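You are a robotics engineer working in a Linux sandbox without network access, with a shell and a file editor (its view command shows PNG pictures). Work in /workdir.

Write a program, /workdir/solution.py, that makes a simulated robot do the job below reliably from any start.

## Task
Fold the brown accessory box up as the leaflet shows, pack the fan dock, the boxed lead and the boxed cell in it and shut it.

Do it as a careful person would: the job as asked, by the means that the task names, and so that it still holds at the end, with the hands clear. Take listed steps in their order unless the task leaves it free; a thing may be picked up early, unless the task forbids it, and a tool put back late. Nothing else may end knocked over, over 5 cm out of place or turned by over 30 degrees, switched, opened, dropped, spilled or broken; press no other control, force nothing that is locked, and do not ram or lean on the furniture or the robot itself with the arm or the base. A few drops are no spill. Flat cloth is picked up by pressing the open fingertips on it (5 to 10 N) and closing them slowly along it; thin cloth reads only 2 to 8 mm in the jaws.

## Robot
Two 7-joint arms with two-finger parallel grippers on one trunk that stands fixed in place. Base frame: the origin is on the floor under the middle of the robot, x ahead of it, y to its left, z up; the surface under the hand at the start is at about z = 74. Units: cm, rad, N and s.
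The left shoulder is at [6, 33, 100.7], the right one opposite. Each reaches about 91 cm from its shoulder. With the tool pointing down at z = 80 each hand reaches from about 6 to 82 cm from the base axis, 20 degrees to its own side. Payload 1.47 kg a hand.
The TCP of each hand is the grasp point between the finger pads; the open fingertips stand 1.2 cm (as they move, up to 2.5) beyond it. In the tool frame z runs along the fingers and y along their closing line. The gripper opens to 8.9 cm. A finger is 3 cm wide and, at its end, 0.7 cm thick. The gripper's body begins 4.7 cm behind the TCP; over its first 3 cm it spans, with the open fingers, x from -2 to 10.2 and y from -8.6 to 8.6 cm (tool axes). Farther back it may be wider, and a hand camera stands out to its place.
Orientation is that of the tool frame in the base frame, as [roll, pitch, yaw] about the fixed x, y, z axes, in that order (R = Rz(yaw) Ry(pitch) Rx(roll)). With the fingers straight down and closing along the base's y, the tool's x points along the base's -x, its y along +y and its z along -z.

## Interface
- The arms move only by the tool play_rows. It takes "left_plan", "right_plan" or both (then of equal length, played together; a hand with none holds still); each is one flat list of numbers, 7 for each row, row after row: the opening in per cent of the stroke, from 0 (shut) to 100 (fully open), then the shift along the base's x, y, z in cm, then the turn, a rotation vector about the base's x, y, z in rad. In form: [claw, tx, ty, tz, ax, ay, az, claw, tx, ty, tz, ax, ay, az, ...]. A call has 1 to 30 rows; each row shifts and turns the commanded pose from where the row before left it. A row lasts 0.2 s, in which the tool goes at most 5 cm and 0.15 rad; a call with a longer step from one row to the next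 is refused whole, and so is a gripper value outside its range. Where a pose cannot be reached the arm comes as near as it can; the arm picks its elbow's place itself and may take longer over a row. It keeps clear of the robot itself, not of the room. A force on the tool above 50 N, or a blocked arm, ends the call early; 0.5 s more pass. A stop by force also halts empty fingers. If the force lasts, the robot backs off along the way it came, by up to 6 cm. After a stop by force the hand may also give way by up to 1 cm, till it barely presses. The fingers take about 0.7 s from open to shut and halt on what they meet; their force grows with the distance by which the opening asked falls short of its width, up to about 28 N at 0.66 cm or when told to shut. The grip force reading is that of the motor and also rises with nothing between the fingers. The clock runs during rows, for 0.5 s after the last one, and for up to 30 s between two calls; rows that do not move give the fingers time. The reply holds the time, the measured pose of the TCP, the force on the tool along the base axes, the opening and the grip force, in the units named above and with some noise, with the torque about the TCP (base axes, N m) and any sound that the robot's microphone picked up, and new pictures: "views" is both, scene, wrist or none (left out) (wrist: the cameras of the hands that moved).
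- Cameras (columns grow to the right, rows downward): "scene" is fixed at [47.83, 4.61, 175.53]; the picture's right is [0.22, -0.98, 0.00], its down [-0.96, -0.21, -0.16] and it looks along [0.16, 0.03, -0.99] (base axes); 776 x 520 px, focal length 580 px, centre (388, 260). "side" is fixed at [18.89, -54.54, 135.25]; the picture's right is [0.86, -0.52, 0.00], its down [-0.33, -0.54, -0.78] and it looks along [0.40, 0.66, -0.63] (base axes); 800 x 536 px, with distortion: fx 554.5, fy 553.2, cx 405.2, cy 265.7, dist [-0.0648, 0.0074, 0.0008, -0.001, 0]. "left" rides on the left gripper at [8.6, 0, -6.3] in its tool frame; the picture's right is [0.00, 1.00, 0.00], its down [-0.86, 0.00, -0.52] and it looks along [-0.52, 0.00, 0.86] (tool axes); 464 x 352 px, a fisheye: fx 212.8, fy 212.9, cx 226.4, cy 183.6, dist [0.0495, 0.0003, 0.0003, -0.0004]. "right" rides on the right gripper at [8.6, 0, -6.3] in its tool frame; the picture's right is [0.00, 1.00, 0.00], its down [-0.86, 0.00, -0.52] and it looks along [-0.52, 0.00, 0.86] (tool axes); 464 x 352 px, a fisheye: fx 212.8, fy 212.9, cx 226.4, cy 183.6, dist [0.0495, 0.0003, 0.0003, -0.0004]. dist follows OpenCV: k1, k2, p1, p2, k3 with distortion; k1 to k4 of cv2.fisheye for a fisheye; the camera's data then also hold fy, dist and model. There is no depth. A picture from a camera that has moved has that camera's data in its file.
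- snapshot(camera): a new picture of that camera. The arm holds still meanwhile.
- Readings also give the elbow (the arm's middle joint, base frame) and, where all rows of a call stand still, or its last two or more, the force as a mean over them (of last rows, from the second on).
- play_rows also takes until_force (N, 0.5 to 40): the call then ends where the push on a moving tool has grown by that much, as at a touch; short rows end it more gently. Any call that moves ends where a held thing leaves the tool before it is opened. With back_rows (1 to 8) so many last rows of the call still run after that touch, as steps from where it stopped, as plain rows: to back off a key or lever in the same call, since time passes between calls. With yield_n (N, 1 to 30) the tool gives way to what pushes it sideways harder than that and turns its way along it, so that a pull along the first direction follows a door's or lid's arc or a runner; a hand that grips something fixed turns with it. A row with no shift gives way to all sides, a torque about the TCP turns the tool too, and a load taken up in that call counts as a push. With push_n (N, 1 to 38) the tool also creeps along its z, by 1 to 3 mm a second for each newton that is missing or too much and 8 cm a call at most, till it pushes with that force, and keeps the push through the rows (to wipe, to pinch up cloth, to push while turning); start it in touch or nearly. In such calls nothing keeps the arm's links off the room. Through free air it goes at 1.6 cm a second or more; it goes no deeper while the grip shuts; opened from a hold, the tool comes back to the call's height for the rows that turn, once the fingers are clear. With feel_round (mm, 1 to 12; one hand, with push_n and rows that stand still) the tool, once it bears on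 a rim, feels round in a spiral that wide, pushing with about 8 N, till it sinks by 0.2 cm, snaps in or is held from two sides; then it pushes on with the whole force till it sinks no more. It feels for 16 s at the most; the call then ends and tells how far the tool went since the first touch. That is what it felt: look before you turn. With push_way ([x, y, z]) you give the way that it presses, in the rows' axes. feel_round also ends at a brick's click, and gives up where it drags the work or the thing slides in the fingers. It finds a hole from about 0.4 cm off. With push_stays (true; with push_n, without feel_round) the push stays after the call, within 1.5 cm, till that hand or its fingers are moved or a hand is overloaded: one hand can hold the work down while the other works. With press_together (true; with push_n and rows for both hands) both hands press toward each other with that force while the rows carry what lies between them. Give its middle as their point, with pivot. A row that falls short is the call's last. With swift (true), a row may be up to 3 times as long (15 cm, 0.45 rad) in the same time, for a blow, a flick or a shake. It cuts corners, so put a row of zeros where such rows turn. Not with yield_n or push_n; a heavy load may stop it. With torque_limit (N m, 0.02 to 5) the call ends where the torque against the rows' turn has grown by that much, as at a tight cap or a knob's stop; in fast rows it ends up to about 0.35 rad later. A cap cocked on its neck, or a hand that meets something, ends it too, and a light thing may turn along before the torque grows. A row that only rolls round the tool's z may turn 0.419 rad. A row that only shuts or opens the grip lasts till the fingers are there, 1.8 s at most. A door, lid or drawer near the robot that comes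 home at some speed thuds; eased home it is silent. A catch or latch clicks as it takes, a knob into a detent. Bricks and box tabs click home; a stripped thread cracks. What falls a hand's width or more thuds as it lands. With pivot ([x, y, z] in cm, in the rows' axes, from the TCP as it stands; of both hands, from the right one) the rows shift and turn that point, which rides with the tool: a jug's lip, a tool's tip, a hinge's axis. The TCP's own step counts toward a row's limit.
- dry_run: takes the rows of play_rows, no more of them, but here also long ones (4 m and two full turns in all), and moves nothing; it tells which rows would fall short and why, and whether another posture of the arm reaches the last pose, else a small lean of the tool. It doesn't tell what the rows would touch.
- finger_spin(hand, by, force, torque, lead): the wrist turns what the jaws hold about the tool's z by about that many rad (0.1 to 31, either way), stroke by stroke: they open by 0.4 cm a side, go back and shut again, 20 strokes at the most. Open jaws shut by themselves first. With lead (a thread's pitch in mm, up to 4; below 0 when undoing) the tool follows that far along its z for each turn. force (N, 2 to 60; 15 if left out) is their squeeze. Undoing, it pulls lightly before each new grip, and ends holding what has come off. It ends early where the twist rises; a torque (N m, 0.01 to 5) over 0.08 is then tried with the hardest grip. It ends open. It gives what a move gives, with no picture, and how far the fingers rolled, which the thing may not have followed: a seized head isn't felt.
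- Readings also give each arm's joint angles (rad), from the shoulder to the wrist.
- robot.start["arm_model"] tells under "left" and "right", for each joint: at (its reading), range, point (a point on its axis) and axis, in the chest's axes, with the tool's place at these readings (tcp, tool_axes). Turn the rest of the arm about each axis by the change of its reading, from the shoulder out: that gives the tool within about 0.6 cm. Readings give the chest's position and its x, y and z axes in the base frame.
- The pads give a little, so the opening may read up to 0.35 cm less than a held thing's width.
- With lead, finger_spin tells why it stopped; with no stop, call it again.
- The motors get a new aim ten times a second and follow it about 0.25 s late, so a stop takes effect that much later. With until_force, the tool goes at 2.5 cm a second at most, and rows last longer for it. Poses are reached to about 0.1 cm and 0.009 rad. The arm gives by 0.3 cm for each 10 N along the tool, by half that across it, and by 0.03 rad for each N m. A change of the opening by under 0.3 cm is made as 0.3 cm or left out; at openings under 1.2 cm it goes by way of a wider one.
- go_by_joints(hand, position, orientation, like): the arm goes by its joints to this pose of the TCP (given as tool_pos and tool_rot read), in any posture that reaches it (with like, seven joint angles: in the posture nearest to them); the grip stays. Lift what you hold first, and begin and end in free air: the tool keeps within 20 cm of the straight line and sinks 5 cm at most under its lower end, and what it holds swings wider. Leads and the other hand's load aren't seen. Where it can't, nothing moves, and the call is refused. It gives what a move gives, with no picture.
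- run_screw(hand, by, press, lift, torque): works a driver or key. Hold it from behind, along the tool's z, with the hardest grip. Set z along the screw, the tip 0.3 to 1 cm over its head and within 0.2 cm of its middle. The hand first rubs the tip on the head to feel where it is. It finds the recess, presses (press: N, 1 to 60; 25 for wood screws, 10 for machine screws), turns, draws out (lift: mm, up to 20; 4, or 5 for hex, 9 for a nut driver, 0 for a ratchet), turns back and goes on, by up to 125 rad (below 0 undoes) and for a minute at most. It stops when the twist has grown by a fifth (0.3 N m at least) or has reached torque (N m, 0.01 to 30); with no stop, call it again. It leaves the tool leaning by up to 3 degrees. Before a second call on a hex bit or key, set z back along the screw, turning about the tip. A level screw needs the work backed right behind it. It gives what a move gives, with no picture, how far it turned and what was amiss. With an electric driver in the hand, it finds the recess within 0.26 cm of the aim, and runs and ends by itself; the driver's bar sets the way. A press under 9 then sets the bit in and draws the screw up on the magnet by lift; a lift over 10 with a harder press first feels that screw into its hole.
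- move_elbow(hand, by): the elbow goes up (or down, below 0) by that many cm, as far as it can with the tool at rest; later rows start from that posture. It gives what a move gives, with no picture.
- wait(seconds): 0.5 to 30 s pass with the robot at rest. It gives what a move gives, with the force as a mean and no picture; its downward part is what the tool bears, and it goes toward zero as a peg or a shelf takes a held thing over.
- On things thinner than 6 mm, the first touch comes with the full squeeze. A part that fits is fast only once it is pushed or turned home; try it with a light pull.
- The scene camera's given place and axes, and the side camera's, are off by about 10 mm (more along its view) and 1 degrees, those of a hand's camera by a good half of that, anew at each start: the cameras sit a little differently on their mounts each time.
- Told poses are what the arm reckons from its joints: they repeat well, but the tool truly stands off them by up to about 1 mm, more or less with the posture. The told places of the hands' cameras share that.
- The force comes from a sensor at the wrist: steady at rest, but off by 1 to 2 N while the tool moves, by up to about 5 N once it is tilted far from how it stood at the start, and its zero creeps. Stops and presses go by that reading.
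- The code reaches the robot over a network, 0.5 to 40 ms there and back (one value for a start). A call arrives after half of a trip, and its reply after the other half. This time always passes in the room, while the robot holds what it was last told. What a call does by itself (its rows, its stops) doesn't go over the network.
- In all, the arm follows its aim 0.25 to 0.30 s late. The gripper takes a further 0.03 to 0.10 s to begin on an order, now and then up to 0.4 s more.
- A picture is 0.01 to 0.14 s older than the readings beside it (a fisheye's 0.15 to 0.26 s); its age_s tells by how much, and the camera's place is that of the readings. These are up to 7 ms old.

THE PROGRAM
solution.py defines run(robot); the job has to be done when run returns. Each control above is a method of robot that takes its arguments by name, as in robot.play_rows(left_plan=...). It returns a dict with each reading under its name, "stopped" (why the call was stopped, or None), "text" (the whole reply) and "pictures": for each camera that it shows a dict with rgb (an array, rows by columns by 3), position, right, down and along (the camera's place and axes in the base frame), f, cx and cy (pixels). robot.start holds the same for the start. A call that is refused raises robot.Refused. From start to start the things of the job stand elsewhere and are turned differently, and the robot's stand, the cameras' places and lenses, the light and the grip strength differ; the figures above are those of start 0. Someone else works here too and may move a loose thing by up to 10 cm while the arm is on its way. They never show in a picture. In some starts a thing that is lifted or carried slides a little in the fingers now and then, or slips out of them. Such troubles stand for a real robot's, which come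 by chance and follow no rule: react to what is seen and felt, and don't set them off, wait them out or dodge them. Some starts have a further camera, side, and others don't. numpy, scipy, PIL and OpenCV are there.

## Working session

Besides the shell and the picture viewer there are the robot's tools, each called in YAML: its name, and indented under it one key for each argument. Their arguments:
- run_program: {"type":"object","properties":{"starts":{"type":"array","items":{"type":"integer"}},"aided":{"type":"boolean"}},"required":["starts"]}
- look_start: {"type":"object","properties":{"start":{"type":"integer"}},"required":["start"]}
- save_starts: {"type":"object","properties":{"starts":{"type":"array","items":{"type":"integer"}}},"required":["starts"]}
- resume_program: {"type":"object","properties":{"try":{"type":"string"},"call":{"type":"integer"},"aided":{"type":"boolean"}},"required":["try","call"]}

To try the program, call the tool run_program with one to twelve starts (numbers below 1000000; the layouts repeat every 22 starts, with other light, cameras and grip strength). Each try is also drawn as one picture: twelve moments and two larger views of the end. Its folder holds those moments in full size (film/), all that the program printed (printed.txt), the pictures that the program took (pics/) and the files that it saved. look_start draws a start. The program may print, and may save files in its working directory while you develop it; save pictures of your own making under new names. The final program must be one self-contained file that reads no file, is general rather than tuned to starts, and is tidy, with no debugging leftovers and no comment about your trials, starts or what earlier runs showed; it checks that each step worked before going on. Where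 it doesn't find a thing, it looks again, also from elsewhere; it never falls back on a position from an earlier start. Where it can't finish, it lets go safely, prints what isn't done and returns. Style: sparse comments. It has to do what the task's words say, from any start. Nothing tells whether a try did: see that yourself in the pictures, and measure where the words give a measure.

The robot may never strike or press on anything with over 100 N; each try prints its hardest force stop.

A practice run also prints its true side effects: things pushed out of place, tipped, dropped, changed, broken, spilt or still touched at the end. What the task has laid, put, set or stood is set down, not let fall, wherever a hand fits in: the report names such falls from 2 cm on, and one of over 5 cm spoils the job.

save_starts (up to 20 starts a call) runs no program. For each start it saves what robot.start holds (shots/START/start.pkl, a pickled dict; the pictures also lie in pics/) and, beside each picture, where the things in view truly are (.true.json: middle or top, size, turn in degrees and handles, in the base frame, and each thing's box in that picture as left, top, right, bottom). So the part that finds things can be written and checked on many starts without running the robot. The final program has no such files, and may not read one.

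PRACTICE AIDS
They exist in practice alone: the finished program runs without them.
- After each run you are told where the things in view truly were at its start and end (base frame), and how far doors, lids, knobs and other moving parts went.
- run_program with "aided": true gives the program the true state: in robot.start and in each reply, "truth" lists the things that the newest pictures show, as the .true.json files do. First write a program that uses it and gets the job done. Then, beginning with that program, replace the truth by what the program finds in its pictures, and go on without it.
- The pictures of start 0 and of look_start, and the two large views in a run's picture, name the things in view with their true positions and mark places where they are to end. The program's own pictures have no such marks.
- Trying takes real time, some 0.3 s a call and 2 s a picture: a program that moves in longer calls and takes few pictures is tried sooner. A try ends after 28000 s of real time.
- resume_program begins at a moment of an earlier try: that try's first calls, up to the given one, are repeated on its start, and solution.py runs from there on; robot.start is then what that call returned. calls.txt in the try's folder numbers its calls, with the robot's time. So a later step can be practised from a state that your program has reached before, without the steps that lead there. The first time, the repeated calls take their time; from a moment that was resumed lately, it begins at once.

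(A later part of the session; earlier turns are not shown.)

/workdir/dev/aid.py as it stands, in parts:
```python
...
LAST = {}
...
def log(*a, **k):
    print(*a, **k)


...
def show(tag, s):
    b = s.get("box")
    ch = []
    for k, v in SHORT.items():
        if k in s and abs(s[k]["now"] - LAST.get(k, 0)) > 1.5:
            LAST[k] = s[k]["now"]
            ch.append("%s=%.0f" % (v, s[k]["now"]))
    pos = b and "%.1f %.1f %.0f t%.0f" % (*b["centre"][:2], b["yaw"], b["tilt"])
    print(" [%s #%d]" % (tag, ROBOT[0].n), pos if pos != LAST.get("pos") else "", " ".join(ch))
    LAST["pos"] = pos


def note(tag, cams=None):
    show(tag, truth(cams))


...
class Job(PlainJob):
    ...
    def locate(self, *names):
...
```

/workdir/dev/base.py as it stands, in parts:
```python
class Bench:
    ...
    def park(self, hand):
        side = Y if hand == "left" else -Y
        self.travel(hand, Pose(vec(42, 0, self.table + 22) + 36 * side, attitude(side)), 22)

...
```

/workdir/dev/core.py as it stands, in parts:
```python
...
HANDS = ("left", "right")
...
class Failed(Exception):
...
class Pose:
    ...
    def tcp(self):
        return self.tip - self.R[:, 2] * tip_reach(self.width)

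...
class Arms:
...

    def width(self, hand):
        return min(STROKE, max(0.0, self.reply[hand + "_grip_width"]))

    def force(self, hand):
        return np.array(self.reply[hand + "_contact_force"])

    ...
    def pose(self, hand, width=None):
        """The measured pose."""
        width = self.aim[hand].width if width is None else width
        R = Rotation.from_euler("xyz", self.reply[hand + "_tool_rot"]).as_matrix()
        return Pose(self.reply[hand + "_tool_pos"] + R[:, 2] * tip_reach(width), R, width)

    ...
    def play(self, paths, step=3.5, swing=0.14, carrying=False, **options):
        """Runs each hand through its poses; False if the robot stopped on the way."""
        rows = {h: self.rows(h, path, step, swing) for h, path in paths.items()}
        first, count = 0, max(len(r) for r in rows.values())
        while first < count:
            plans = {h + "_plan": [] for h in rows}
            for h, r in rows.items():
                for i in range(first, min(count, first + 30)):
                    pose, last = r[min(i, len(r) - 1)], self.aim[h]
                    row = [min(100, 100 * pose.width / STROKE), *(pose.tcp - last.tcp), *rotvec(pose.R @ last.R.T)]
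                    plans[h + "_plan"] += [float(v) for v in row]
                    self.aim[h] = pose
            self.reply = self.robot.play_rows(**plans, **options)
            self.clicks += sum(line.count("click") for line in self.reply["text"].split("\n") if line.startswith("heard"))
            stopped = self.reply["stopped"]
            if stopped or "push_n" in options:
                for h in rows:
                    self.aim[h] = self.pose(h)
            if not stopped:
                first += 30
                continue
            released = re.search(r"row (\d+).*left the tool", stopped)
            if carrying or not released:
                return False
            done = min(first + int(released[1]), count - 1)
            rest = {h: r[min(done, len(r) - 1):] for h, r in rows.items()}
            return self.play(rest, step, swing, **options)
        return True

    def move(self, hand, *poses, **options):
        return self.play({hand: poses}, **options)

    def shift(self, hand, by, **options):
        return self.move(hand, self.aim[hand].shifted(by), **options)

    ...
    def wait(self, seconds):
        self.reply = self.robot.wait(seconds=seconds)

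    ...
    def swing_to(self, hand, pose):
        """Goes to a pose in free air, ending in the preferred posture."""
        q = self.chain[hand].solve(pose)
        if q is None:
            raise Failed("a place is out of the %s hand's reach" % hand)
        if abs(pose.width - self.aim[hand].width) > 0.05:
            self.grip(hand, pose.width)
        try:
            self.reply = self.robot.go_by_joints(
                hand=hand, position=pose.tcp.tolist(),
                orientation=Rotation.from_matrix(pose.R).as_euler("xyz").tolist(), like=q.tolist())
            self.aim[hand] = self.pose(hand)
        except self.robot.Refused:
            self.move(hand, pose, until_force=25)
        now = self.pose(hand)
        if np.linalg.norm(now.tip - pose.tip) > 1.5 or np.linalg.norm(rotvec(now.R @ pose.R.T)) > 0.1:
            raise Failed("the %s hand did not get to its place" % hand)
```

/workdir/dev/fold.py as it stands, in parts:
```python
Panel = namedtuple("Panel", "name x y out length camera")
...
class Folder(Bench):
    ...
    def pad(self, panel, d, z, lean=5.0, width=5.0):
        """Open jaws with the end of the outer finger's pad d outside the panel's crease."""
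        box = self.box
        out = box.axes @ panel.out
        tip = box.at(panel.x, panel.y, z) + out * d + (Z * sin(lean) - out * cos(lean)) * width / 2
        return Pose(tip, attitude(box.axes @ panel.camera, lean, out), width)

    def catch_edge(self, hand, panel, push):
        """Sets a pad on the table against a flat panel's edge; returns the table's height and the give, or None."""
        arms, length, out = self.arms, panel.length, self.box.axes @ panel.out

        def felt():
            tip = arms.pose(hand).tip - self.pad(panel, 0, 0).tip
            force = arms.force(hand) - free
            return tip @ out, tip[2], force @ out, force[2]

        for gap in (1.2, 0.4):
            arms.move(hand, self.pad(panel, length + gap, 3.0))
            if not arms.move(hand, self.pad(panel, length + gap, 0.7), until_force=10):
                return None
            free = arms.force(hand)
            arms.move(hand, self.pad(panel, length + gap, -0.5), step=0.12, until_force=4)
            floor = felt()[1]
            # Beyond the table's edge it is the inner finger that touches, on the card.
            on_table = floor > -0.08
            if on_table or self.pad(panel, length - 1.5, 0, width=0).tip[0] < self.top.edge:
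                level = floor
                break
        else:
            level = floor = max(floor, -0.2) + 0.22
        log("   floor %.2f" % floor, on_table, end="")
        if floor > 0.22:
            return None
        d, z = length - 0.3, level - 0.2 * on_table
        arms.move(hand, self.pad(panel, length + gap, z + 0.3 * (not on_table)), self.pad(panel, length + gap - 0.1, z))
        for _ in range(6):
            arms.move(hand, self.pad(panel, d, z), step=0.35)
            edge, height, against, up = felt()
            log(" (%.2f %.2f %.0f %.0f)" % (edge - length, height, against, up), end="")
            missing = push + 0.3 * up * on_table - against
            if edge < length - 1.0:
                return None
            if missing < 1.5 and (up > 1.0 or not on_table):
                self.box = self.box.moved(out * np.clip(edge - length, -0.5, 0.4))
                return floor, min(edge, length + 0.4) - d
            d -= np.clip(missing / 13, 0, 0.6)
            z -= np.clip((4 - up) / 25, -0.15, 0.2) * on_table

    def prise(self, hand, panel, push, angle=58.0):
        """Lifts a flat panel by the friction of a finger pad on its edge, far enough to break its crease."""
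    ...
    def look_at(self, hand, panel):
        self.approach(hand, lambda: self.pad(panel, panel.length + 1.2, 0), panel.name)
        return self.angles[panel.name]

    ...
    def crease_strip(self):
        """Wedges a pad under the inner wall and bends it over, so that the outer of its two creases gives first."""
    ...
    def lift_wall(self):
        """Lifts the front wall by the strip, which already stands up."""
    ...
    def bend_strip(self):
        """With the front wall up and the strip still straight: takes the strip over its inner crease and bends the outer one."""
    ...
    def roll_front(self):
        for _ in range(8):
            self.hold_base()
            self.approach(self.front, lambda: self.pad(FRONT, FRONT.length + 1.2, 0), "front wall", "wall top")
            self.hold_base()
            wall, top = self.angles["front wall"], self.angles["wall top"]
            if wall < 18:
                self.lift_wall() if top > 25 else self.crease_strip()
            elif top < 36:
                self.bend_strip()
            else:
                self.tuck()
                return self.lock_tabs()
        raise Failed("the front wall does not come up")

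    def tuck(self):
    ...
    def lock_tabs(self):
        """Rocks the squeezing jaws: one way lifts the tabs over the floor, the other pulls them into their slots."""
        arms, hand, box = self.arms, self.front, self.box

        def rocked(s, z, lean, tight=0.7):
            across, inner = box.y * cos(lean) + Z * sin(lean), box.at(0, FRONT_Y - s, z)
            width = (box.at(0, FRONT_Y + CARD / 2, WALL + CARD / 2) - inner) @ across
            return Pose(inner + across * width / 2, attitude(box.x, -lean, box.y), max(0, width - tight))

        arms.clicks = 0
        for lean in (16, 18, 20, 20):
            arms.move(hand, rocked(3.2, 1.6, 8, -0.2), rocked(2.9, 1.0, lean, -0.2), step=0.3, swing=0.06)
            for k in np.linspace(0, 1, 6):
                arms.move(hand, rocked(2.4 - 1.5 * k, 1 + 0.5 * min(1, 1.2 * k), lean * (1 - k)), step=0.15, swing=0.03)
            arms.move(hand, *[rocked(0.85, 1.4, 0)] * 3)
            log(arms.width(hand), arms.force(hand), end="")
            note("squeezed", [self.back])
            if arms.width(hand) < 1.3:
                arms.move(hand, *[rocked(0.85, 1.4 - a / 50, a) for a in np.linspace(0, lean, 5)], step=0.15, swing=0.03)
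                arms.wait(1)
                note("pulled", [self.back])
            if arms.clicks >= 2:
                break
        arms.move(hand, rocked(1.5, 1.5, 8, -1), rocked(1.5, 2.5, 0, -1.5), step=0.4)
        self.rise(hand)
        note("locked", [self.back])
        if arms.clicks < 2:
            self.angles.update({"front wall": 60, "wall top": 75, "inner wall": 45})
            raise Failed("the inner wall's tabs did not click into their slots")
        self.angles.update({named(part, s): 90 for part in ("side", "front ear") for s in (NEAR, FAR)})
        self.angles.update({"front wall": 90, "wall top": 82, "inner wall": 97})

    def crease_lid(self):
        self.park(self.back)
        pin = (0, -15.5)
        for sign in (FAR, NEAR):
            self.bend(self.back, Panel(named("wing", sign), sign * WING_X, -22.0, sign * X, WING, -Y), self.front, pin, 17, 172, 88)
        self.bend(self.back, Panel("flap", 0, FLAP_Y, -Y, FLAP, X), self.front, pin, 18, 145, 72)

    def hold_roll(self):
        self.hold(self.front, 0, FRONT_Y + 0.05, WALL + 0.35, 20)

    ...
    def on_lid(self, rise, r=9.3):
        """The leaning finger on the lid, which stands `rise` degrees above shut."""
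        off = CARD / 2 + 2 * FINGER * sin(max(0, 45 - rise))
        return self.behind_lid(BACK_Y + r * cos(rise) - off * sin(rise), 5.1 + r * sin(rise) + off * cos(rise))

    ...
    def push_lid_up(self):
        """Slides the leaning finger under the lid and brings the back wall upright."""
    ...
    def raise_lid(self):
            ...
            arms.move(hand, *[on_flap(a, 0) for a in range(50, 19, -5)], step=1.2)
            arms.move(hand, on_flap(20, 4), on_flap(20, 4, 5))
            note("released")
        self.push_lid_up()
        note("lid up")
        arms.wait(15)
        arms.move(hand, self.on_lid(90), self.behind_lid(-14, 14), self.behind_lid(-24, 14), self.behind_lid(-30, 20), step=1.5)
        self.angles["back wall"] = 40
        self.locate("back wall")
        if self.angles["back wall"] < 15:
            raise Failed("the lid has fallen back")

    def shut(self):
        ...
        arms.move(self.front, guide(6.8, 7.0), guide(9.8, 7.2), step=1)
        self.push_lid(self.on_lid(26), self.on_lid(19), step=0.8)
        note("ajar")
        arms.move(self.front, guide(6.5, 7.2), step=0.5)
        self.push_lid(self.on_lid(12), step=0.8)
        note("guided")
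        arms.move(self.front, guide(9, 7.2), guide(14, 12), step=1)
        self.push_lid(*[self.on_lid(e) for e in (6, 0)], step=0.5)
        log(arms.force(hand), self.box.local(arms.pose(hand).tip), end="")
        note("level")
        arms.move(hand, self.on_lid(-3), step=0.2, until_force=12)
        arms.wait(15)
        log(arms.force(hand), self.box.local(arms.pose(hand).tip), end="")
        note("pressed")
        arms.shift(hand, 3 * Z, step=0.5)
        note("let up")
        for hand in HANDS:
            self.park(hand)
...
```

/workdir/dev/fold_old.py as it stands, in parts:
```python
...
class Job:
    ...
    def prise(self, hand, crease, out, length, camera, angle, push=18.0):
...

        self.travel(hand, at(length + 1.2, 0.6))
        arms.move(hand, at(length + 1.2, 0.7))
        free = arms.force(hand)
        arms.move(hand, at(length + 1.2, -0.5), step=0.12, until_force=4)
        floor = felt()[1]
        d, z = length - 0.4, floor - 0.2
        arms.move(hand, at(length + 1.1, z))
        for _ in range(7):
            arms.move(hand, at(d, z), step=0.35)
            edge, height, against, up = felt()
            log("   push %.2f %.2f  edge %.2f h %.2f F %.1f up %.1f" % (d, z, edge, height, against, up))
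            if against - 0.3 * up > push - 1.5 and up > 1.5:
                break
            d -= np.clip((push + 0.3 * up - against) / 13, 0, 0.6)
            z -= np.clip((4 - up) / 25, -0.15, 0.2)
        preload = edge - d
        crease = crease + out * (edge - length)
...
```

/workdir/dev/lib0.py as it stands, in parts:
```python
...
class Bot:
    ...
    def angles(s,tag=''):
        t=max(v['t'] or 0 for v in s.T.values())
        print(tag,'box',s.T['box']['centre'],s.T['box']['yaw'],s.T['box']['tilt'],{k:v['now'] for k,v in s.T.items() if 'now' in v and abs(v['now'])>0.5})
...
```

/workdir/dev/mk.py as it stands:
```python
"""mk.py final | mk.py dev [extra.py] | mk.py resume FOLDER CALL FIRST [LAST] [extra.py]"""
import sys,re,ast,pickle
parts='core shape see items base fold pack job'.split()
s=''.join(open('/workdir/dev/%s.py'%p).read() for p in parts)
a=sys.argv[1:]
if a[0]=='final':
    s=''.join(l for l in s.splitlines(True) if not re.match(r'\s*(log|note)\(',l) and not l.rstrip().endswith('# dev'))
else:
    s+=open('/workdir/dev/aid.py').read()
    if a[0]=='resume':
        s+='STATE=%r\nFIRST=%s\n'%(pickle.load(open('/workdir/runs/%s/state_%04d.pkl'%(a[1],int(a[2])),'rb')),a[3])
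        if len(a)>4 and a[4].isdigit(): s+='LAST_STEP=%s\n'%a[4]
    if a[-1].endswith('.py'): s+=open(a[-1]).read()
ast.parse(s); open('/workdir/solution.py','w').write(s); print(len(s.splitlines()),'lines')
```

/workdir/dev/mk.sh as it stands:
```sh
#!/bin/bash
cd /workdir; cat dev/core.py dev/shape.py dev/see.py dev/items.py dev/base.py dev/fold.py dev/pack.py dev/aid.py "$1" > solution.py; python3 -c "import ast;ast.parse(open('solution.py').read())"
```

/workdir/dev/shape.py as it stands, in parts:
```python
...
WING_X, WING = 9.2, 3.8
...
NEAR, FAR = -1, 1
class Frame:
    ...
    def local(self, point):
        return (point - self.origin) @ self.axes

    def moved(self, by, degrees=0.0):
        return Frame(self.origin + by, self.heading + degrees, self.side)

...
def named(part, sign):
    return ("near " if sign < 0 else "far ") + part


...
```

```bash
cd /workdir && python3 - <<'E'
s=open('dev/fold.py').read()
a=s.index("        for gap in (1.2, 0.4):")
b=s.index("        for _ in range(6):\n            arms.move(hand, self.pad(panel, d, z), step=0.35)")
s=s[:a]+'''        for gap in (1.2, 0.4):
            arms.move(hand, self.pad(panel, length + gap, 3.0))
            if not arms.move(hand, self.pad(panel, length + gap, 0.7), until_force=10):
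                return None
            free = arms.force(hand)
            arms.move(hand, self.pad(panel, length + gap, -0.5), step=0.12, until_force=4)
            floor = felt()[1]
            # Beyond the table's edge it is the inner finger that touches, on the card.
            on_table = floor > -0.08
            log("   floor %.2f" % floor, on_table, end="")
            if floor > 0.22:
                return None
            if not on_table and self.pad(panel, length - 1.5, 0, width=0).tip[0] >= self.top.edge:
                if gap > 1:
                    continue
                floor = max(floor, -0.2) + 0.22
            d, z = length - 0.3, floor - 0.2 * on_table
            arms.move(hand, self.pad(panel, length + gap, z + 0.3 * (not on_table)), self.pad(panel, length + gap - 0.1, z))
            arms.move(hand, self.pad(panel, d, z), step=0.35)
            snagged = felt()[0] > length + 0.55
            if not snagged:
                break
            log(" snagged", end="")
            arms.move(hand, self.pad(panel, length + gap, 0.5))
        else:
            return None
'''+s[b:]
s=s.replace('''        for _ in range(6):
            arms.move(hand, self.pad(panel, d, z), step=0.35)
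            edge, height''','''        for _ in range(7):
            edge, height''')
s=s.replace('''            z -= np.clip((4 - up) / 25, -0.15, 0.2) * on_table
''','''            z -= np.clip((4 - up) / 25, -0.15, 0.2) * on_table
            arms.move(hand, self.pad(panel, d, z), step=0.35)
''')
# lock
s=s.replace('''            if wall < 18:
                self.lift_wall() if top > 25 else self.crease_strip()
            elif top < 36:
                self.bend_strip()
            else:
                self.tuck()
                return self.lock_tabs()
        raise Failed("the front wall does not come up")
''','''            if wall > 80:
                break
            if wall < 18:
                self.lift_wall() if top > 25 else self.crease_strip()
            elif top < 36:
                self.bend_strip()
            else:
                self.arms.clicks = 0
                self.tuck()
                if self.lock_tabs():
                    break
                self.angles.update({"front wall": 60, "wall top": 75, "inner wall": 45})
        else:
            raise Failed("the inner wall's tabs are not in their slots")
        self.angles.update({named(part, s): 90 for part in ("side", "front ear") for s in (NEAR, FAR)})
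        self.angles.update({"front wall": 90, "wall top": 82, "inner wall": 97})
''')
s=s.replace('''        arms.clicks = 0
        for lean in (16, 18, 20, 20):''','''        for lean in (16, 18, 20, 20, 20, 20):''')
a=s.index("        if arms.clicks < 2:\n")
b=s.index("    def crease_lid")
s=s[:a]+"        return arms.clicks >= 2\n\n"+s[b:]
# shut
s=s.replace('''        self.locate("back wall")
        self.hold_roll()
        self.push_lid_up()
        note("up")''','''        self.locate("back wall", "lid")
        self.hold_roll()
        self.angles["lid"] = 30
        self.push_lid_up()
        note("up")''')
a=s.index('''        log(arms.force(hand), self.box.local(arms.pose(hand).tip), end="")
        note("level")''')
s=s[:a]+'''        for _ in range(2):
            arms.move(hand, self.on_lid(-4), step=0.2, until_force=8)
            arms.wait(15)
            log(arms.force(hand), self.box.local(arms.pose(hand).tip), end="")
            note("pressed")
            arms.shift(hand, 2.5 * Z, step=0.25)
            note("let up")
        for hand in HANDS:
            self.park(hand)
        self.angles.update({"back wall": 88, "lid": 90, "flap": 88})
        self.locate("lid", "flap")
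        note("shut", ["left", "right", "scene"])
        if self.angles["back wall"] + self.angles["lid"] < 174 or self.angles["flap"] < 45:
            raise Failed("the lid does not stay shut")
'''
open('dev/fold.py','w').write(s)

s=open('dev/core.py').read()
s=s.replace('''            self.reply = self.robot.play_rows(**plans, **options)
            self.clicks += sum(line.count("click") for line in self.reply["text"].split("\\n") if line.startswith("heard"))
''','''            self.take(self.robot.play_rows(**plans, **options))
''')
s=s.replace('''    def width(self, hand):''','''    def take(self, reply):
        self.reply = reply
        self.clicks += sum(line.count("click") for line in reply["text"].split("\\n") if line.startswith("heard"))

    def width(self, hand):''')
s=s.replace('''        self.reply = self.robot.wait(seconds=seconds)''','''        self.take(self.robot.wait(seconds=seconds))''')
s=s.replace('''            self.reply = self.robot.go_by_joints(
                hand=hand, position=pose.tcp.tolist(),
                orientation=Rotation.from_matrix(pose.R).as_euler("xyz").tolist(), like=q.tolist())''','''            self.take(self.robot.go_by_joints(
                hand=hand, position=pose.tcp.tolist(),
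                orientation=Rotation.from_matrix(pose.R).as_euler("xyz").tolist(), like=q.tolist()))''')
open('dev/core.py','w').write(s)
s=open('dev/aid.py').read()
s=s.replace("s[k][\"now\"] - LAST.get(k, 0)) > 1.5","s[k][\"now\"] - LAST.get(k, 0)) > (0.4 if k == 'lid' else 1.5)")
open('dev/aid.py','w').write(s)
E
sed -n 20,72p dev/fold.py; python3 dev/mk.py resume 070_start120 395 7
```

```text
    def catch_edge(self, hand, panel, push):
        """Sets a pad on the table against a flat panel's edge; returns the table's height and the give, or None."""
        arms, length, out = self.arms, panel.length, self.box.axes @ panel.out

        def felt():
            tip = arms.pose(hand).tip - self.pad(panel, 0, 0).tip
            force = arms.force(hand) - free
            return tip @ out, tip[2], force @ out, force[2]

        for gap in (1.2, 0.4):
            arms.move(hand, self.pad(panel, length + gap, 3.0))
            if not arms.move(hand, self.pad(panel, length + gap, 0.7), until_force=10):
                return None
            free = arms.force(hand)
            arms.move(hand, self.pad(panel, length + gap, -0.5), step=0.12, until_force=4)
            floor = felt()[1]
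            # Beyond the table's edge it is the inner finger that touches, on the card.
            on_table = floor > -0.08
            log("   floor %.2f" % floor, on_table, end="")
            if floor > 0.22:
                return None
            if not on_table and self.pad(panel, length - 1.5, 0, width=0).tip[0] >= self.top.edge:
                if gap > 1:
                    continue
                floor = max(floor, -0.2) + 0.22
            d, z = length - 0.3, floor - 0.2 * on_table
            arms.move(hand, self.pad(panel, length + gap, z + 0.3 * (not on_table)), self.pad(panel, length + gap - 0.1, z))
            arms.move(hand, self.pad(panel, d, z), step=0.35)
            snagged = felt()[0] > length + 0.55
            if not snagged:
                break
            log(" snagged", end="")
            arms.move(hand, self.pad(panel, length + gap, 0.5))
        else:
            return None
        for _ in range(7):
            edge, height, against, up = felt()
            log(" (%.2f %.2f %.0f %.0f)" % (edge - length, height, against, up), end="")
            missing = push + 0.3 * up * on_table - against
            if edge < length - 1.0:
                return None
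            if missing < 1.5 and (up > 1.0 or not on_table):
                self.box = self.box.moved(out * np.clip(edge - length, -0.5, 0.4))
                return floor, min(edge, length + 0.4) - d
            d -= np.clip(missing / 13, 0, 0.6)
            z -= np.clip((4 - up) / 25, -0.15, 0.2) * on_table
            arms.move(hand, self.pad(panel, d, z), step=0.35)

    def prise(self, hand, panel, push, angle=58.0):
        """Lifts a flat panel by the friction of a finger pad on its edge, far enough to break its crease."""
        caught = self.catch_edge(hand, panel, push)
        if not caught:
            return False
1689 lines
```

resume_program:
  try: "070_start120"
  call: 395
  aided: true

```text
start 120: the program ran to its end; ended at 949 s after 269 calls; force stops 0; side effects: none; picture: runs/074_start120/film.png
truly, at the start (base frame, cm): brown accessory box middle [53.2, 15.7, 74.1], turned 157.0 degrees; fan dock middle [49.6, 37.2, 75.0], turned -28.0 degrees; brown accessory box inside top [53.2, 15.5, 74.3], turned 157.0 degrees; boxed lead middle [49.6, 47.5, 74.9], turned 10.0 degrees; boxed cell middle [54.0, -35.3, 75.0], turned 10.0 degrees; brown accessory box left back ear middle [60.2, 1.2, 74.1], turned to 0.0 degrees (shut 90.0, open 0.0); brown accessory box left lid wing middle [55.2, -8.0, 74.1], turned to 0.0 degrees (shut 90.0, open 0.0); brown accessory box back wall middle [49.1, 5.9, 74.1], turned to -0.0 degrees (shut 90.0, open 0.0); brown accessory box lid middle [45.1, -3.4, 74.1], turned to -0.0 degrees (shut 90.0, open 0.0); brown accessory box left side middle [64.4, 10.9, 74.1], turned to 0.0 degrees (shut 90.0, open 0.0); brown accessory box lid flap middle [41.4, -12.3, 74.1], turned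 to 0.0 degrees (shut 90.0, open 0.0); brown accessory box right lid wing middle [34.8, 0.6, 74.1], turned to 0.0 degrees (shut 90.0, open 0.0); brown accessory box right back ear middle [38.0, 10.7, 74.1], turned to 0.0 degrees (shut 90.0, open 0.0); brown accessory box right front ear middle [46.3, 30.3, 74.1], turned to -0.0 degrees (shut 90.0, open 0.0); box leaflet middle [85.4, 9.9, 87.3], turned -82.0 degrees; brown accessory box left front ear middle [68.6, 20.8, 74.1], turned to -0.0 degrees (shut 90.0, open 0.0)
truly, at the end (base frame, cm): brown accessory box middle [51.6, 6.0, 74.1], turned -179.0 degrees; fan dock middle [56.1, 6.0, 75.3], turned 1.0 degrees; brown accessory box inside top [51.6, 5.8, 74.3], turned -179.0 degrees; boxed lead middle [48.5, 8.4, 75.2], turned 1.0 degrees; boxed cell middle [48.3, 3.1, 75.3], turned 0.0 degrees; brown accessory box wall top middle [51.5, 13.8, 79.1], turned to 82.4 degrees (shut 90.0, open 0.0); brown accessory box right front ear middle [44.8, 13.7, 76.6], turned to 89.6 degrees (shut 90.0, open 0.0); brown accessory box front wall middle [51.5, 14.2, 76.6], turned to 89.5 degrees (shut 90.0, open 0.0); brown accessory box inner wall middle [51.5, 13.5, 76.7], turned to 96.7 degrees (shut 90.0, open 0.0); brown accessory box lid flap middle [51.5, 13.0, 76.4], turned to 84.9 degrees (shut 90.0, open 0.0); brown accessory box left front ear middle [58.2, 13.9, 76.6], turned to 89.6 degrees (shut 90.0, open 0.0); brown accessory box right side middle [41.9, 5.9, 76.6], turned to 89.7 degrees (shut 90.0, open 0.0); brown accessory box right lid wing middle [42.6, 5.4, 76.8], turned to 96.9 degrees (shut 90.0, open 0.0); brown accessory box lid middle [51.6, 5.3, 78.7], turned to 94.8 degrees (shut 90.0, open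 0.0); brown accessory box right back ear middle [44.8, -2.0, 76.6], turned to 89.4 degrees (shut 90.0, open 0.0); brown accessory box back wall middle [51.7, -2.3, 76.6], turned to 87.6 degrees (shut 90.0, open 0.0)
truly, parts that move: brown accessory box left back ear turns from 90 (shut) to 0 (open) degrees: 0 at the start, -2.5 to 158 on the way, 89.4 at the end; brown accessory box left lid wing turns from 90 (shut) to 0 (open) degrees: 0 at the start, 0 to 162.5 on the way, 96.4 at the end; brown accessory box back wall turns from 90 (shut) to 0 (open) degrees: -0 at the start, -0.2 to 90.6 on the way, 87.6 at the end; brown accessory box lid turns from 90 (shut) to 0 (open) degrees: -0 at the start, -0.6 to 94.8 on the way, 94.8 at the end; brown accessory box left side turns from 90 (shut) to 0 (open) degrees: 0 at the start, 0 to 135.7 on the way, 89.7 at the end; brown accessory box lid flap turns from 90 (shut) to 0 (open) degrees: 0 at the start, 0 to 141.2 on the way, 84.9 at the end; brown accessory box right lid wing turns from 90 (shut) to 0 (open) degrees: 0 at the start, 0 to 163.3 on the way, 96.9 at the end; brown accessory box right back ear turns from 90 (shut) to 0 (open) degrees: 0 at the start, -6.9 to 154.9 on the way, 89.4 at the end
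The box is folded, packed and shut.
```

```bash
cd /workdir && cut -c1-220 runs/074_start120/log.txt
```

```text
== crease the lid's wings and flap
   located 0.86 err [ 0.02 -0.04] -0.2 FBE 80/93 FFE 90/0 NFE 88/0 FW 89/0 FWi 89/97 [look #9] 51.4 6.0 -180 t0 nS=89 fS=89 nBE=91 fBE=93 WT=81 IW=98 fW=97
   located 0.91 err [-0.05  0.07] -0.0 FBE 80/93 FFE 90/0 NFE 88/0 FW 91/0 NWi 1/0 [look #14]  
   floor 0.04 True (0.08 -0.02 8 8) (0.00 -0.05 15 9) (-0.03 -0.09 19 7)   top [-17.1  -1.4   7.2] [prised #24] 51.4 6.0 -179 t0 nW=37
   swept [-1.6  0.6  4.1] [swept #31]  nW=163
   located 0.88 err [-0.05  0.02] 0.2 FBE 80/93 FFE 90/0 NFE 88/0 FW 91/0 NWi 98/97 [look #39]  nW=97
   located 0.90 err [-0.07  0.03] 0.1 FBE 80/93 FFE 90/0 NFE 88/0 FW 91/0 F 1/0 [look #44]  
   floor 0.06 True (-0.03 0.02 4 4) (-0.13 -0.04 11 4) (-0.22 -0.05 18 3)   top [ -2.6 -13.2   7.6] [prised #54]  FL=48
   swept [-0.7 -4.1  1.8] [swept #61] 51.4 6.1 -179 t0 FL=141
   located 0.90 err [-0.1   0.16] 0.5 FBE 80/93 FFE 90/0 NFE 88/0 FW 94/0 F 83/84 [look #69]  FL=84
== raise the back wall and the lid
   located 0.96 err [0.05 0.08] 0.1 FFE 90/0 NFE 88/0 FW 94/0 BW 0/-0 [look #77]  
   pressed [-7.1  2.  18.7] 2.243   hold [-3.4  1.6 21.4] [0.04 8.17 5.04]
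   located 0.95 err [-0.03  0.02] -0.0 [look #86] 51.5 6.1 -179 t0 nFE=90 fFE=90 FW=90
 [lifted #92] 51.5 6.1 -179 t1 LID=14 FL=82
 [released #96] 51.5 6.0 -179 t0 LID=-1 FL=84
 [lid up #105] 51.6 6.0 -179 t1 BW=91 LID=15
   located 0.97 err [-0.03  0.08] 0.1 BW 43/91 [look #111] 51.6 6.0 -179 t0 LID=0
== pack the fan dock
   located 0.95 err [-0.04  0.07] 0.1 BW 44/91 [look #115]  
   seen fan dock [0.69 0.83 0.85] [ 0.06 -0.36 -1.  ] ('left', 5.4, 0)
   grip 5.4 [-0.1  0.1  0.3]
   located 0.99 err [-0.01 -0.03] -0.0 [look #130]  BW=43
   down -0.08 [-0.9  0.6  3.6] 5.4
   put [0.42 0.89 0.75] [ 4.4  -0.35  0.3 ] [ 4.51 -0.02  1.3 ]
   located 0.99 err [ 0.02 -0.04] -0.2 [look #141]  
== pack the boxed lead
   located 0.99 err [ 0.01 -0.04] -0.1 [look #145]  
   seen boxed lead [0.85 0.89 0.1 ] [ 0.04 -0.27 -0.9 ] ('left', 4.4, 0)
   grip 4.33 [-0.1  0.   0.3]
   located 0.90 err [ 0.   -0.06] -0.1 [look #160]  
   down 0.04 [0.3 0.  1.2] 4.33
   put [0.9  0.8  0.11] [-3.13  2.03  0.3 ] [-3.08  2.29  1.2 ]
   located 0.97 err [-0.01 -0.08] -0.1 WT 69/82 [look #171]  
== pack the boxed cell
   located 0.99 err [-0.   -0.09] -0.1 WT 58/82 [look #175]  
   seen boxed cell [0.83 0.91 0.19] [ 0.05  0.13 -1.  ] ('right', 2.6, 0)
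   grip 2.6 [-0.5 -0.6  0.6]
   located 0.96 err [-0.04  0.11] 0.1 WT 57/82 [look #193]  
   down 0.17 [-0.5 -0.5  0.7] 2.6
   put [0.89 0.87 0.13] [-3.29 -2.86  0.3 ] [-3.3  -2.97  1.3 ]
   located 0.92 err [-0.05  0.07] 0.2 WT 57/82 [look #204]  
== shut the box
   located 0.92 err [-0.04  0.07] 0.2 WT 58/82 [look #208]  
   located 0.95 err [-0.04  0.04] 0.2 WT 57/82 BW 41/43 L 3/0 [look #215]  
   pressed [-7.6  1.5 19. ] 2.244   hold [-1.5  0.7 18.9] [0.13 8.35 5.04]
   located 0.92 err [-0.05  0.08] 0.0 WT 59/82 [look #224]  
 [up #231] 51.6 6.0 -179 t1 BW=91 LID=15
 [half #234] 51.6 6.0 -179 t0 LID=55
 [ajar #238]  LID=69
 [guided #242]  LID=75 FL=107
[ 1.5 -2.7  2.3] [-0.03  0.7   5.2 ] [pressed #248]  LID=92 FL=88
 [let up #251]  fBE=90 BW=87 LID=91
[ 1.  -1.2  0.9] [-0.06  0.69  5.21] [pressed #255]  LID=95 FL=85
 [let up #258]  
   located 0.95 err [ 0.04 -0.03] 0.5 WT 58/82 F 88/85 L 96/95 [look #266]  
 [shut #269]  
The box is folded, packed and shut.
```

```bash
cd /workdir && python3 - <<'E'
s=open('dev/fold.py').read()
s=s.replace('''        for _ in range(2):
            arms.move(hand, self.on_lid(-4), step=0.2, until_force=8)
''','''        for rise in (-4, -1):
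            arms.move(hand, self.on_lid(rise), step=0.2, until_force=8)
''')
open('dev/fold.py','w').write(s)
E
cat > tmp/x2.py <<'E'

OldJob = Job
class Job(OldJob):
    def steps(self):
        return [("snag test", self.snag)]
    def snag(self):
        panel = Panel("near wing", -WING_X, -22.0, -X, WING, -Y)
        self.look_at(self.back, panel)
        keep = self.box
        for dx in (-0.3, -0.2, -0.1, 0, 0.1, 0.2):
            self.box = keep.moved(X * dx)
            print(dx, self.catch_edge(self.back, panel, 17))
            self.arms.shift(self.back, -1.0 * X)
            self.arms.shift(self.back, 3 * Z)
E
python3 dev/mk.py resume 070_start120 423 7 7 tmp/x2.py
```

```text
1704 lines
```

resume_program:
  try: "070_start120"
  call: 423
  aided: true

```text
start 120: the program ran to its end; ended at 690 s after 77 calls; force stops 0; side effects: ac box lid is still touched; picture: runs/075_start120/film.png
truly, at the start (base frame, cm): brown accessory box middle [53.2, 15.7, 74.1], turned 157.0 degrees; fan dock middle [49.6, 37.2, 75.0], turned -28.0 degrees; brown accessory box inside top [53.2, 15.5, 74.3], turned 157.0 degrees; boxed lead middle [49.6, 47.5, 74.9], turned 10.0 degrees; boxed cell middle [54.0, -35.3, 75.0], turned 10.0 degrees; brown accessory box left back ear middle [60.2, 1.2, 74.1], turned to 0.0 degrees (shut 90.0, open 0.0); brown accessory box left lid wing middle [55.2, -8.0, 74.1], turned to 0.0 degrees (shut 90.0, open 0.0); brown accessory box back wall middle [49.1, 5.9, 74.1], turned to -0.0 degrees (shut 90.0, open 0.0); brown accessory box lid middle [45.1, -3.4, 74.1], turned to -0.0 degrees (shut 90.0, open 0.0); brown accessory box left side middle [64.4, 10.9, 74.1], turned to 0.0 degrees (shut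 90.0, open 0.0); brown accessory box lid flap middle [41.4, -12.3, 74.1], turned to 0.0 degrees (shut 90.0, open 0.0); brown accessory box right lid wing middle [34.8, 0.6, 74.1], turned to 0.0 degrees (shut 90.0, open 0.0); brown accessory box right back ear middle [38.0, 10.7, 74.1], turned to 0.0 degrees (shut 90.0, open 0.0); brown accessory box right front ear middle [46.3, 30.3, 74.1], turned to -0.0 degrees (shut 90.0, open 0.0); box leaflet middle [85.4, 9.9, 87.3], turned -82.0 degrees; brown accessory box left front ear middle [68.6, 20.8, 74.1], turned to -0.0 degrees (shut 90.0, open 0.0)
truly, at the end (base frame, cm): brown accessory box middle [51.5, 6.0, 74.2], turned -179.0 degrees; fan dock middle [58.9, 40.9, 75.0], turned -28.0 degrees; boxed lead middle [49.6, 47.5, 74.9], turned 10.0 degrees; boxed cell middle [53.8, -43.6, 75.0], turned -14.0 degrees; brown accessory box back wall middle [51.6, -4.6, 74.1], turned to -0.2 degrees (shut 90.0, open 0.0); brown accessory box right lid wing middle [40.6, -15.1, 74.2], turned to 0.9 degrees (shut 90.0, open 0.0); brown accessory box lid middle [51.7, -14.7, 74.1], turned to 0.2 degrees (shut 90.0, open 0.0); brown accessory box left back ear middle [58.5, -1.6, 76.7], turned to 92.6 degrees (shut 90.0, open 0.0); brown accessory box right back ear middle [44.6, -1.8, 76.7], turned to 90.6 degrees (shut 90.0, open 0.0); brown accessory box left lid wing middle [60.7, -14.9, 76.0], turned to 96.5 degrees (shut 90.0, open 0.0); brown accessory box lid flap middle [51.8, -24.4, 74.2], turned to 0.0 degrees (shut 90.0, open 0.0); brown accessory box left side middle [61.2, 6.1, 76.6], turned to 88.8 degrees (shut 90.0, open 0.0); brown accessory box right side middle [41.8, 5.9, 76.6], turned to 88.8 degrees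 (shut 90.0, open 0.0); brown accessory box inner wall middle [51.4, 13.5, 76.7], turned to 97.8 degrees (shut 90.0, open 0.0); brown accessory box wall top middle [51.4, 13.9, 79.1], turned to 81.3 degrees (shut 90.0, open 0.0); box leaflet middle [85.4, 9.9, 87.3], turned -82.0 degrees
truly, parts that move: brown accessory box left back ear turns from 90 (shut) to 0 (open) degrees: 0 at the start, 0 to 92.7 on the way, 92.6 at the end; brown accessory box left lid wing turns from 90 (shut) to 0 (open) degrees: 0 at the start, 0 to 96.6 on the way, 96.5 at the end; brown accessory box back wall turns from 90 (shut) to 0 (open) degrees: -0 at the start, -0.2 to -0 on the way, -0.2 at the end; brown accessory box lid turns from 90 (shut) to 0 (open) degrees: -0 at the start, -0 to 0.2 on the way, 0.2 at the end; brown accessory box left side turns from 90 (shut) to 0 (open) degrees: 0 at the start, 0 to 88.8 on the way, 88.8 at the end; brown accessory box lid flap turns from 90 (shut) to 0 (open) degrees: 0 at the start, 0 to 0 on the way, 0 at the end; brown accessory box right lid wing turns from 90 (shut) to 0 (open) degrees: 0 at the start, 0 to 1.4 on the way, 0.9 at the end; brown accessory box right back ear turns from 90 (shut) to 0 (open) degrees: 0 at the start, 0 to 90.7 on the way, 90.6 at the end
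The box is folded, packed and shut.
```

```bash
cd /workdir && cut -c1-220 runs/075_start120/log.txt
```

```text
== snag test
   located 0.90 err [-0.05  0.05] 0.0 FBE 80/93 FFE 90/0 NFE 88/0 FW 91/0 NWi 1/0 [look #5] 51.4 6.0 -180 t0 nS=89 fS=89 nBE=91 fBE=93 WT=81 IW=98 fW=97
   floor 0.03 True snagged   floor 0.06 True (-0.21 -0.00 5 8) (-0.27 -0.03 11 6) (-0.40 -0.11 19 9)-0.3 (np.float64(0.059708579850195065), np.float64(1.0896459738447004))
   floor 0.01 True (-0.21 -0.02 6 7) (-0.26 -0.06 12 7) (-0.34 -0.12 19 8)-0.2 (np.float64(0.009251689158944032), np.float64(1.1292309159935705))
   floor 0.04 True snagged   floor 0.09 True (-0.07 0.01 6 7) (-0.14 -0.06 13 6) (-0.24 -0.11 18 8)-0.1 (np.float64(0.08985736143968381), np.float64(1.1498997867014125))
   floor 0.04 True snagged   floor 0.05 True (-0.02 -0.00 7 7) (-0.11 -0.07 14 7) (-0.19 -0.11 19 7)0 (np.float64(0.049256209914872784), np.float64(1.1296826677814549))
   floor 0.06 True (0.04 -0.02 8 8) (-0.04 -0.07 14 6) (-0.11 -0.15 19 6)0.1 (np.float64(0.05945584016426153), np.float64(1.1240874688699973))
   floor 0.04 True (0.11 -0.02 9 9) (-0.01 -0.12 17 10) (-0.04 -0.13 19 7)0.2 (np.float64(0.038480294619702704), np.float64(1.1057349773281722))
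The box is folded, packed and shut.
```

```bash
cd /workdir && cat > dev/moves.py <<'E'
"""moves.py FOLDERS: jumps of things between consecutive views"""
import sys,glob,pickle,numpy as np
for f in sys.argv[1:]:
    last={};out=[]
    for p in sorted(glob.glob(f+'/view_*.pkl')):
        v=pickle.load(open(p,'rb'))
        for n in v['seen']:
            if n in('box','fan dock','boxed lead','boxed cell','box leaflet'):
                c=np.array(v['truth'][n]['centre'])
                if n in last and np.linalg.norm(c-last[n][1])>1.0 and c[2]<76 and last[n][1][2]<76 or n=='box leaflet' and n in last and np.linalg.norm(c-last[n][1])>.5:
                    out.append('%s %s-%s %.1f'%(n.split()[-1],last[n][0],int(p[-8:-4]),np.linalg.norm(c-last[n][1])))
                last[n]=(int(p[-8:-4]),c)
    print(f,'; '.join(out))
E
python3 dev/moves.py runs/06[4-8]* runs/070*; python3 dev/mk.py dev
```

```text
runs/064_start13 
runs/064_start18 lead 37-47 6.6; box 110-119 5.8
runs/064_start9 dock 34-44 20.3; lead 51-61 25.9; lead 70-80 39.7; cell 87-97 12.6; box 160-169 9.3; lead 603-610 5.2; cell 647-655 6.7
runs/065_start13 box 88-97 2.9
runs/065_start15 box 85-94 5.8
runs/065_start19 box 87-96 1.8; dock 570-578 10.1; cell 647-655 29.0
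runs/065_start20 lead 37-44 7.3; lead 50-60 9.8; box 79-90 1.3; box 92-103 1.3; box 117-128 1.3; box 130-141 1.3; box 155-166 1.4; box 192-203 1.1; box 205-216 1.3; box 230-241 1.4; box 243-254 1.3; box 268-279 1.3; box 305-316 1.3; box 318-329 1.2; box 343-354 1.3; box 356-373 1.5; box 390-401 1.2; box 427-438 1.6; box 440-457 1.2
runs/066_start16 lead 34-44 29.2; cell 50-60 5.6; box 119-128 15.0
runs/066_start17 dock 34-44 6.4; lead 51-61 13.9; cell 67-77 2.1; box 135-144 13.3
runs/066_start2 dock 34-44 6.4; lead 51-61 6.0; cell 67-77 18.2; box 134-143 13.2
runs/066_start20 lead 37-47 16.8; box 104-113 12.4; box 300-366 3.4; box 375-384 3.4
runs/067_start20 box 23-95 3.6
runs/068_start20 lead 37-47 16.7; box 104-113 12.2
runs/068_start3 cell 37-47 2.9; box 103-112 2.8
runs/068_start5 dock 31-41 11.4; lead 48-58 15.7; cell 64-74 9.9; box 132-141 15.1
runs/068_start8 dock 34-44 6.6; lead 51-61 8.4; box 117-126 15.5
runs/070_start120 dock 34-44 10.0; cell 50-58 8.3; box 116-125 10.0
runs/070_start121 lead 37-47 7.4; box 102-111 6.0
runs/070_start122 box 86-95 10.5; dock 489-497 7.0; dock 503-513 8.4
1687 lines
```

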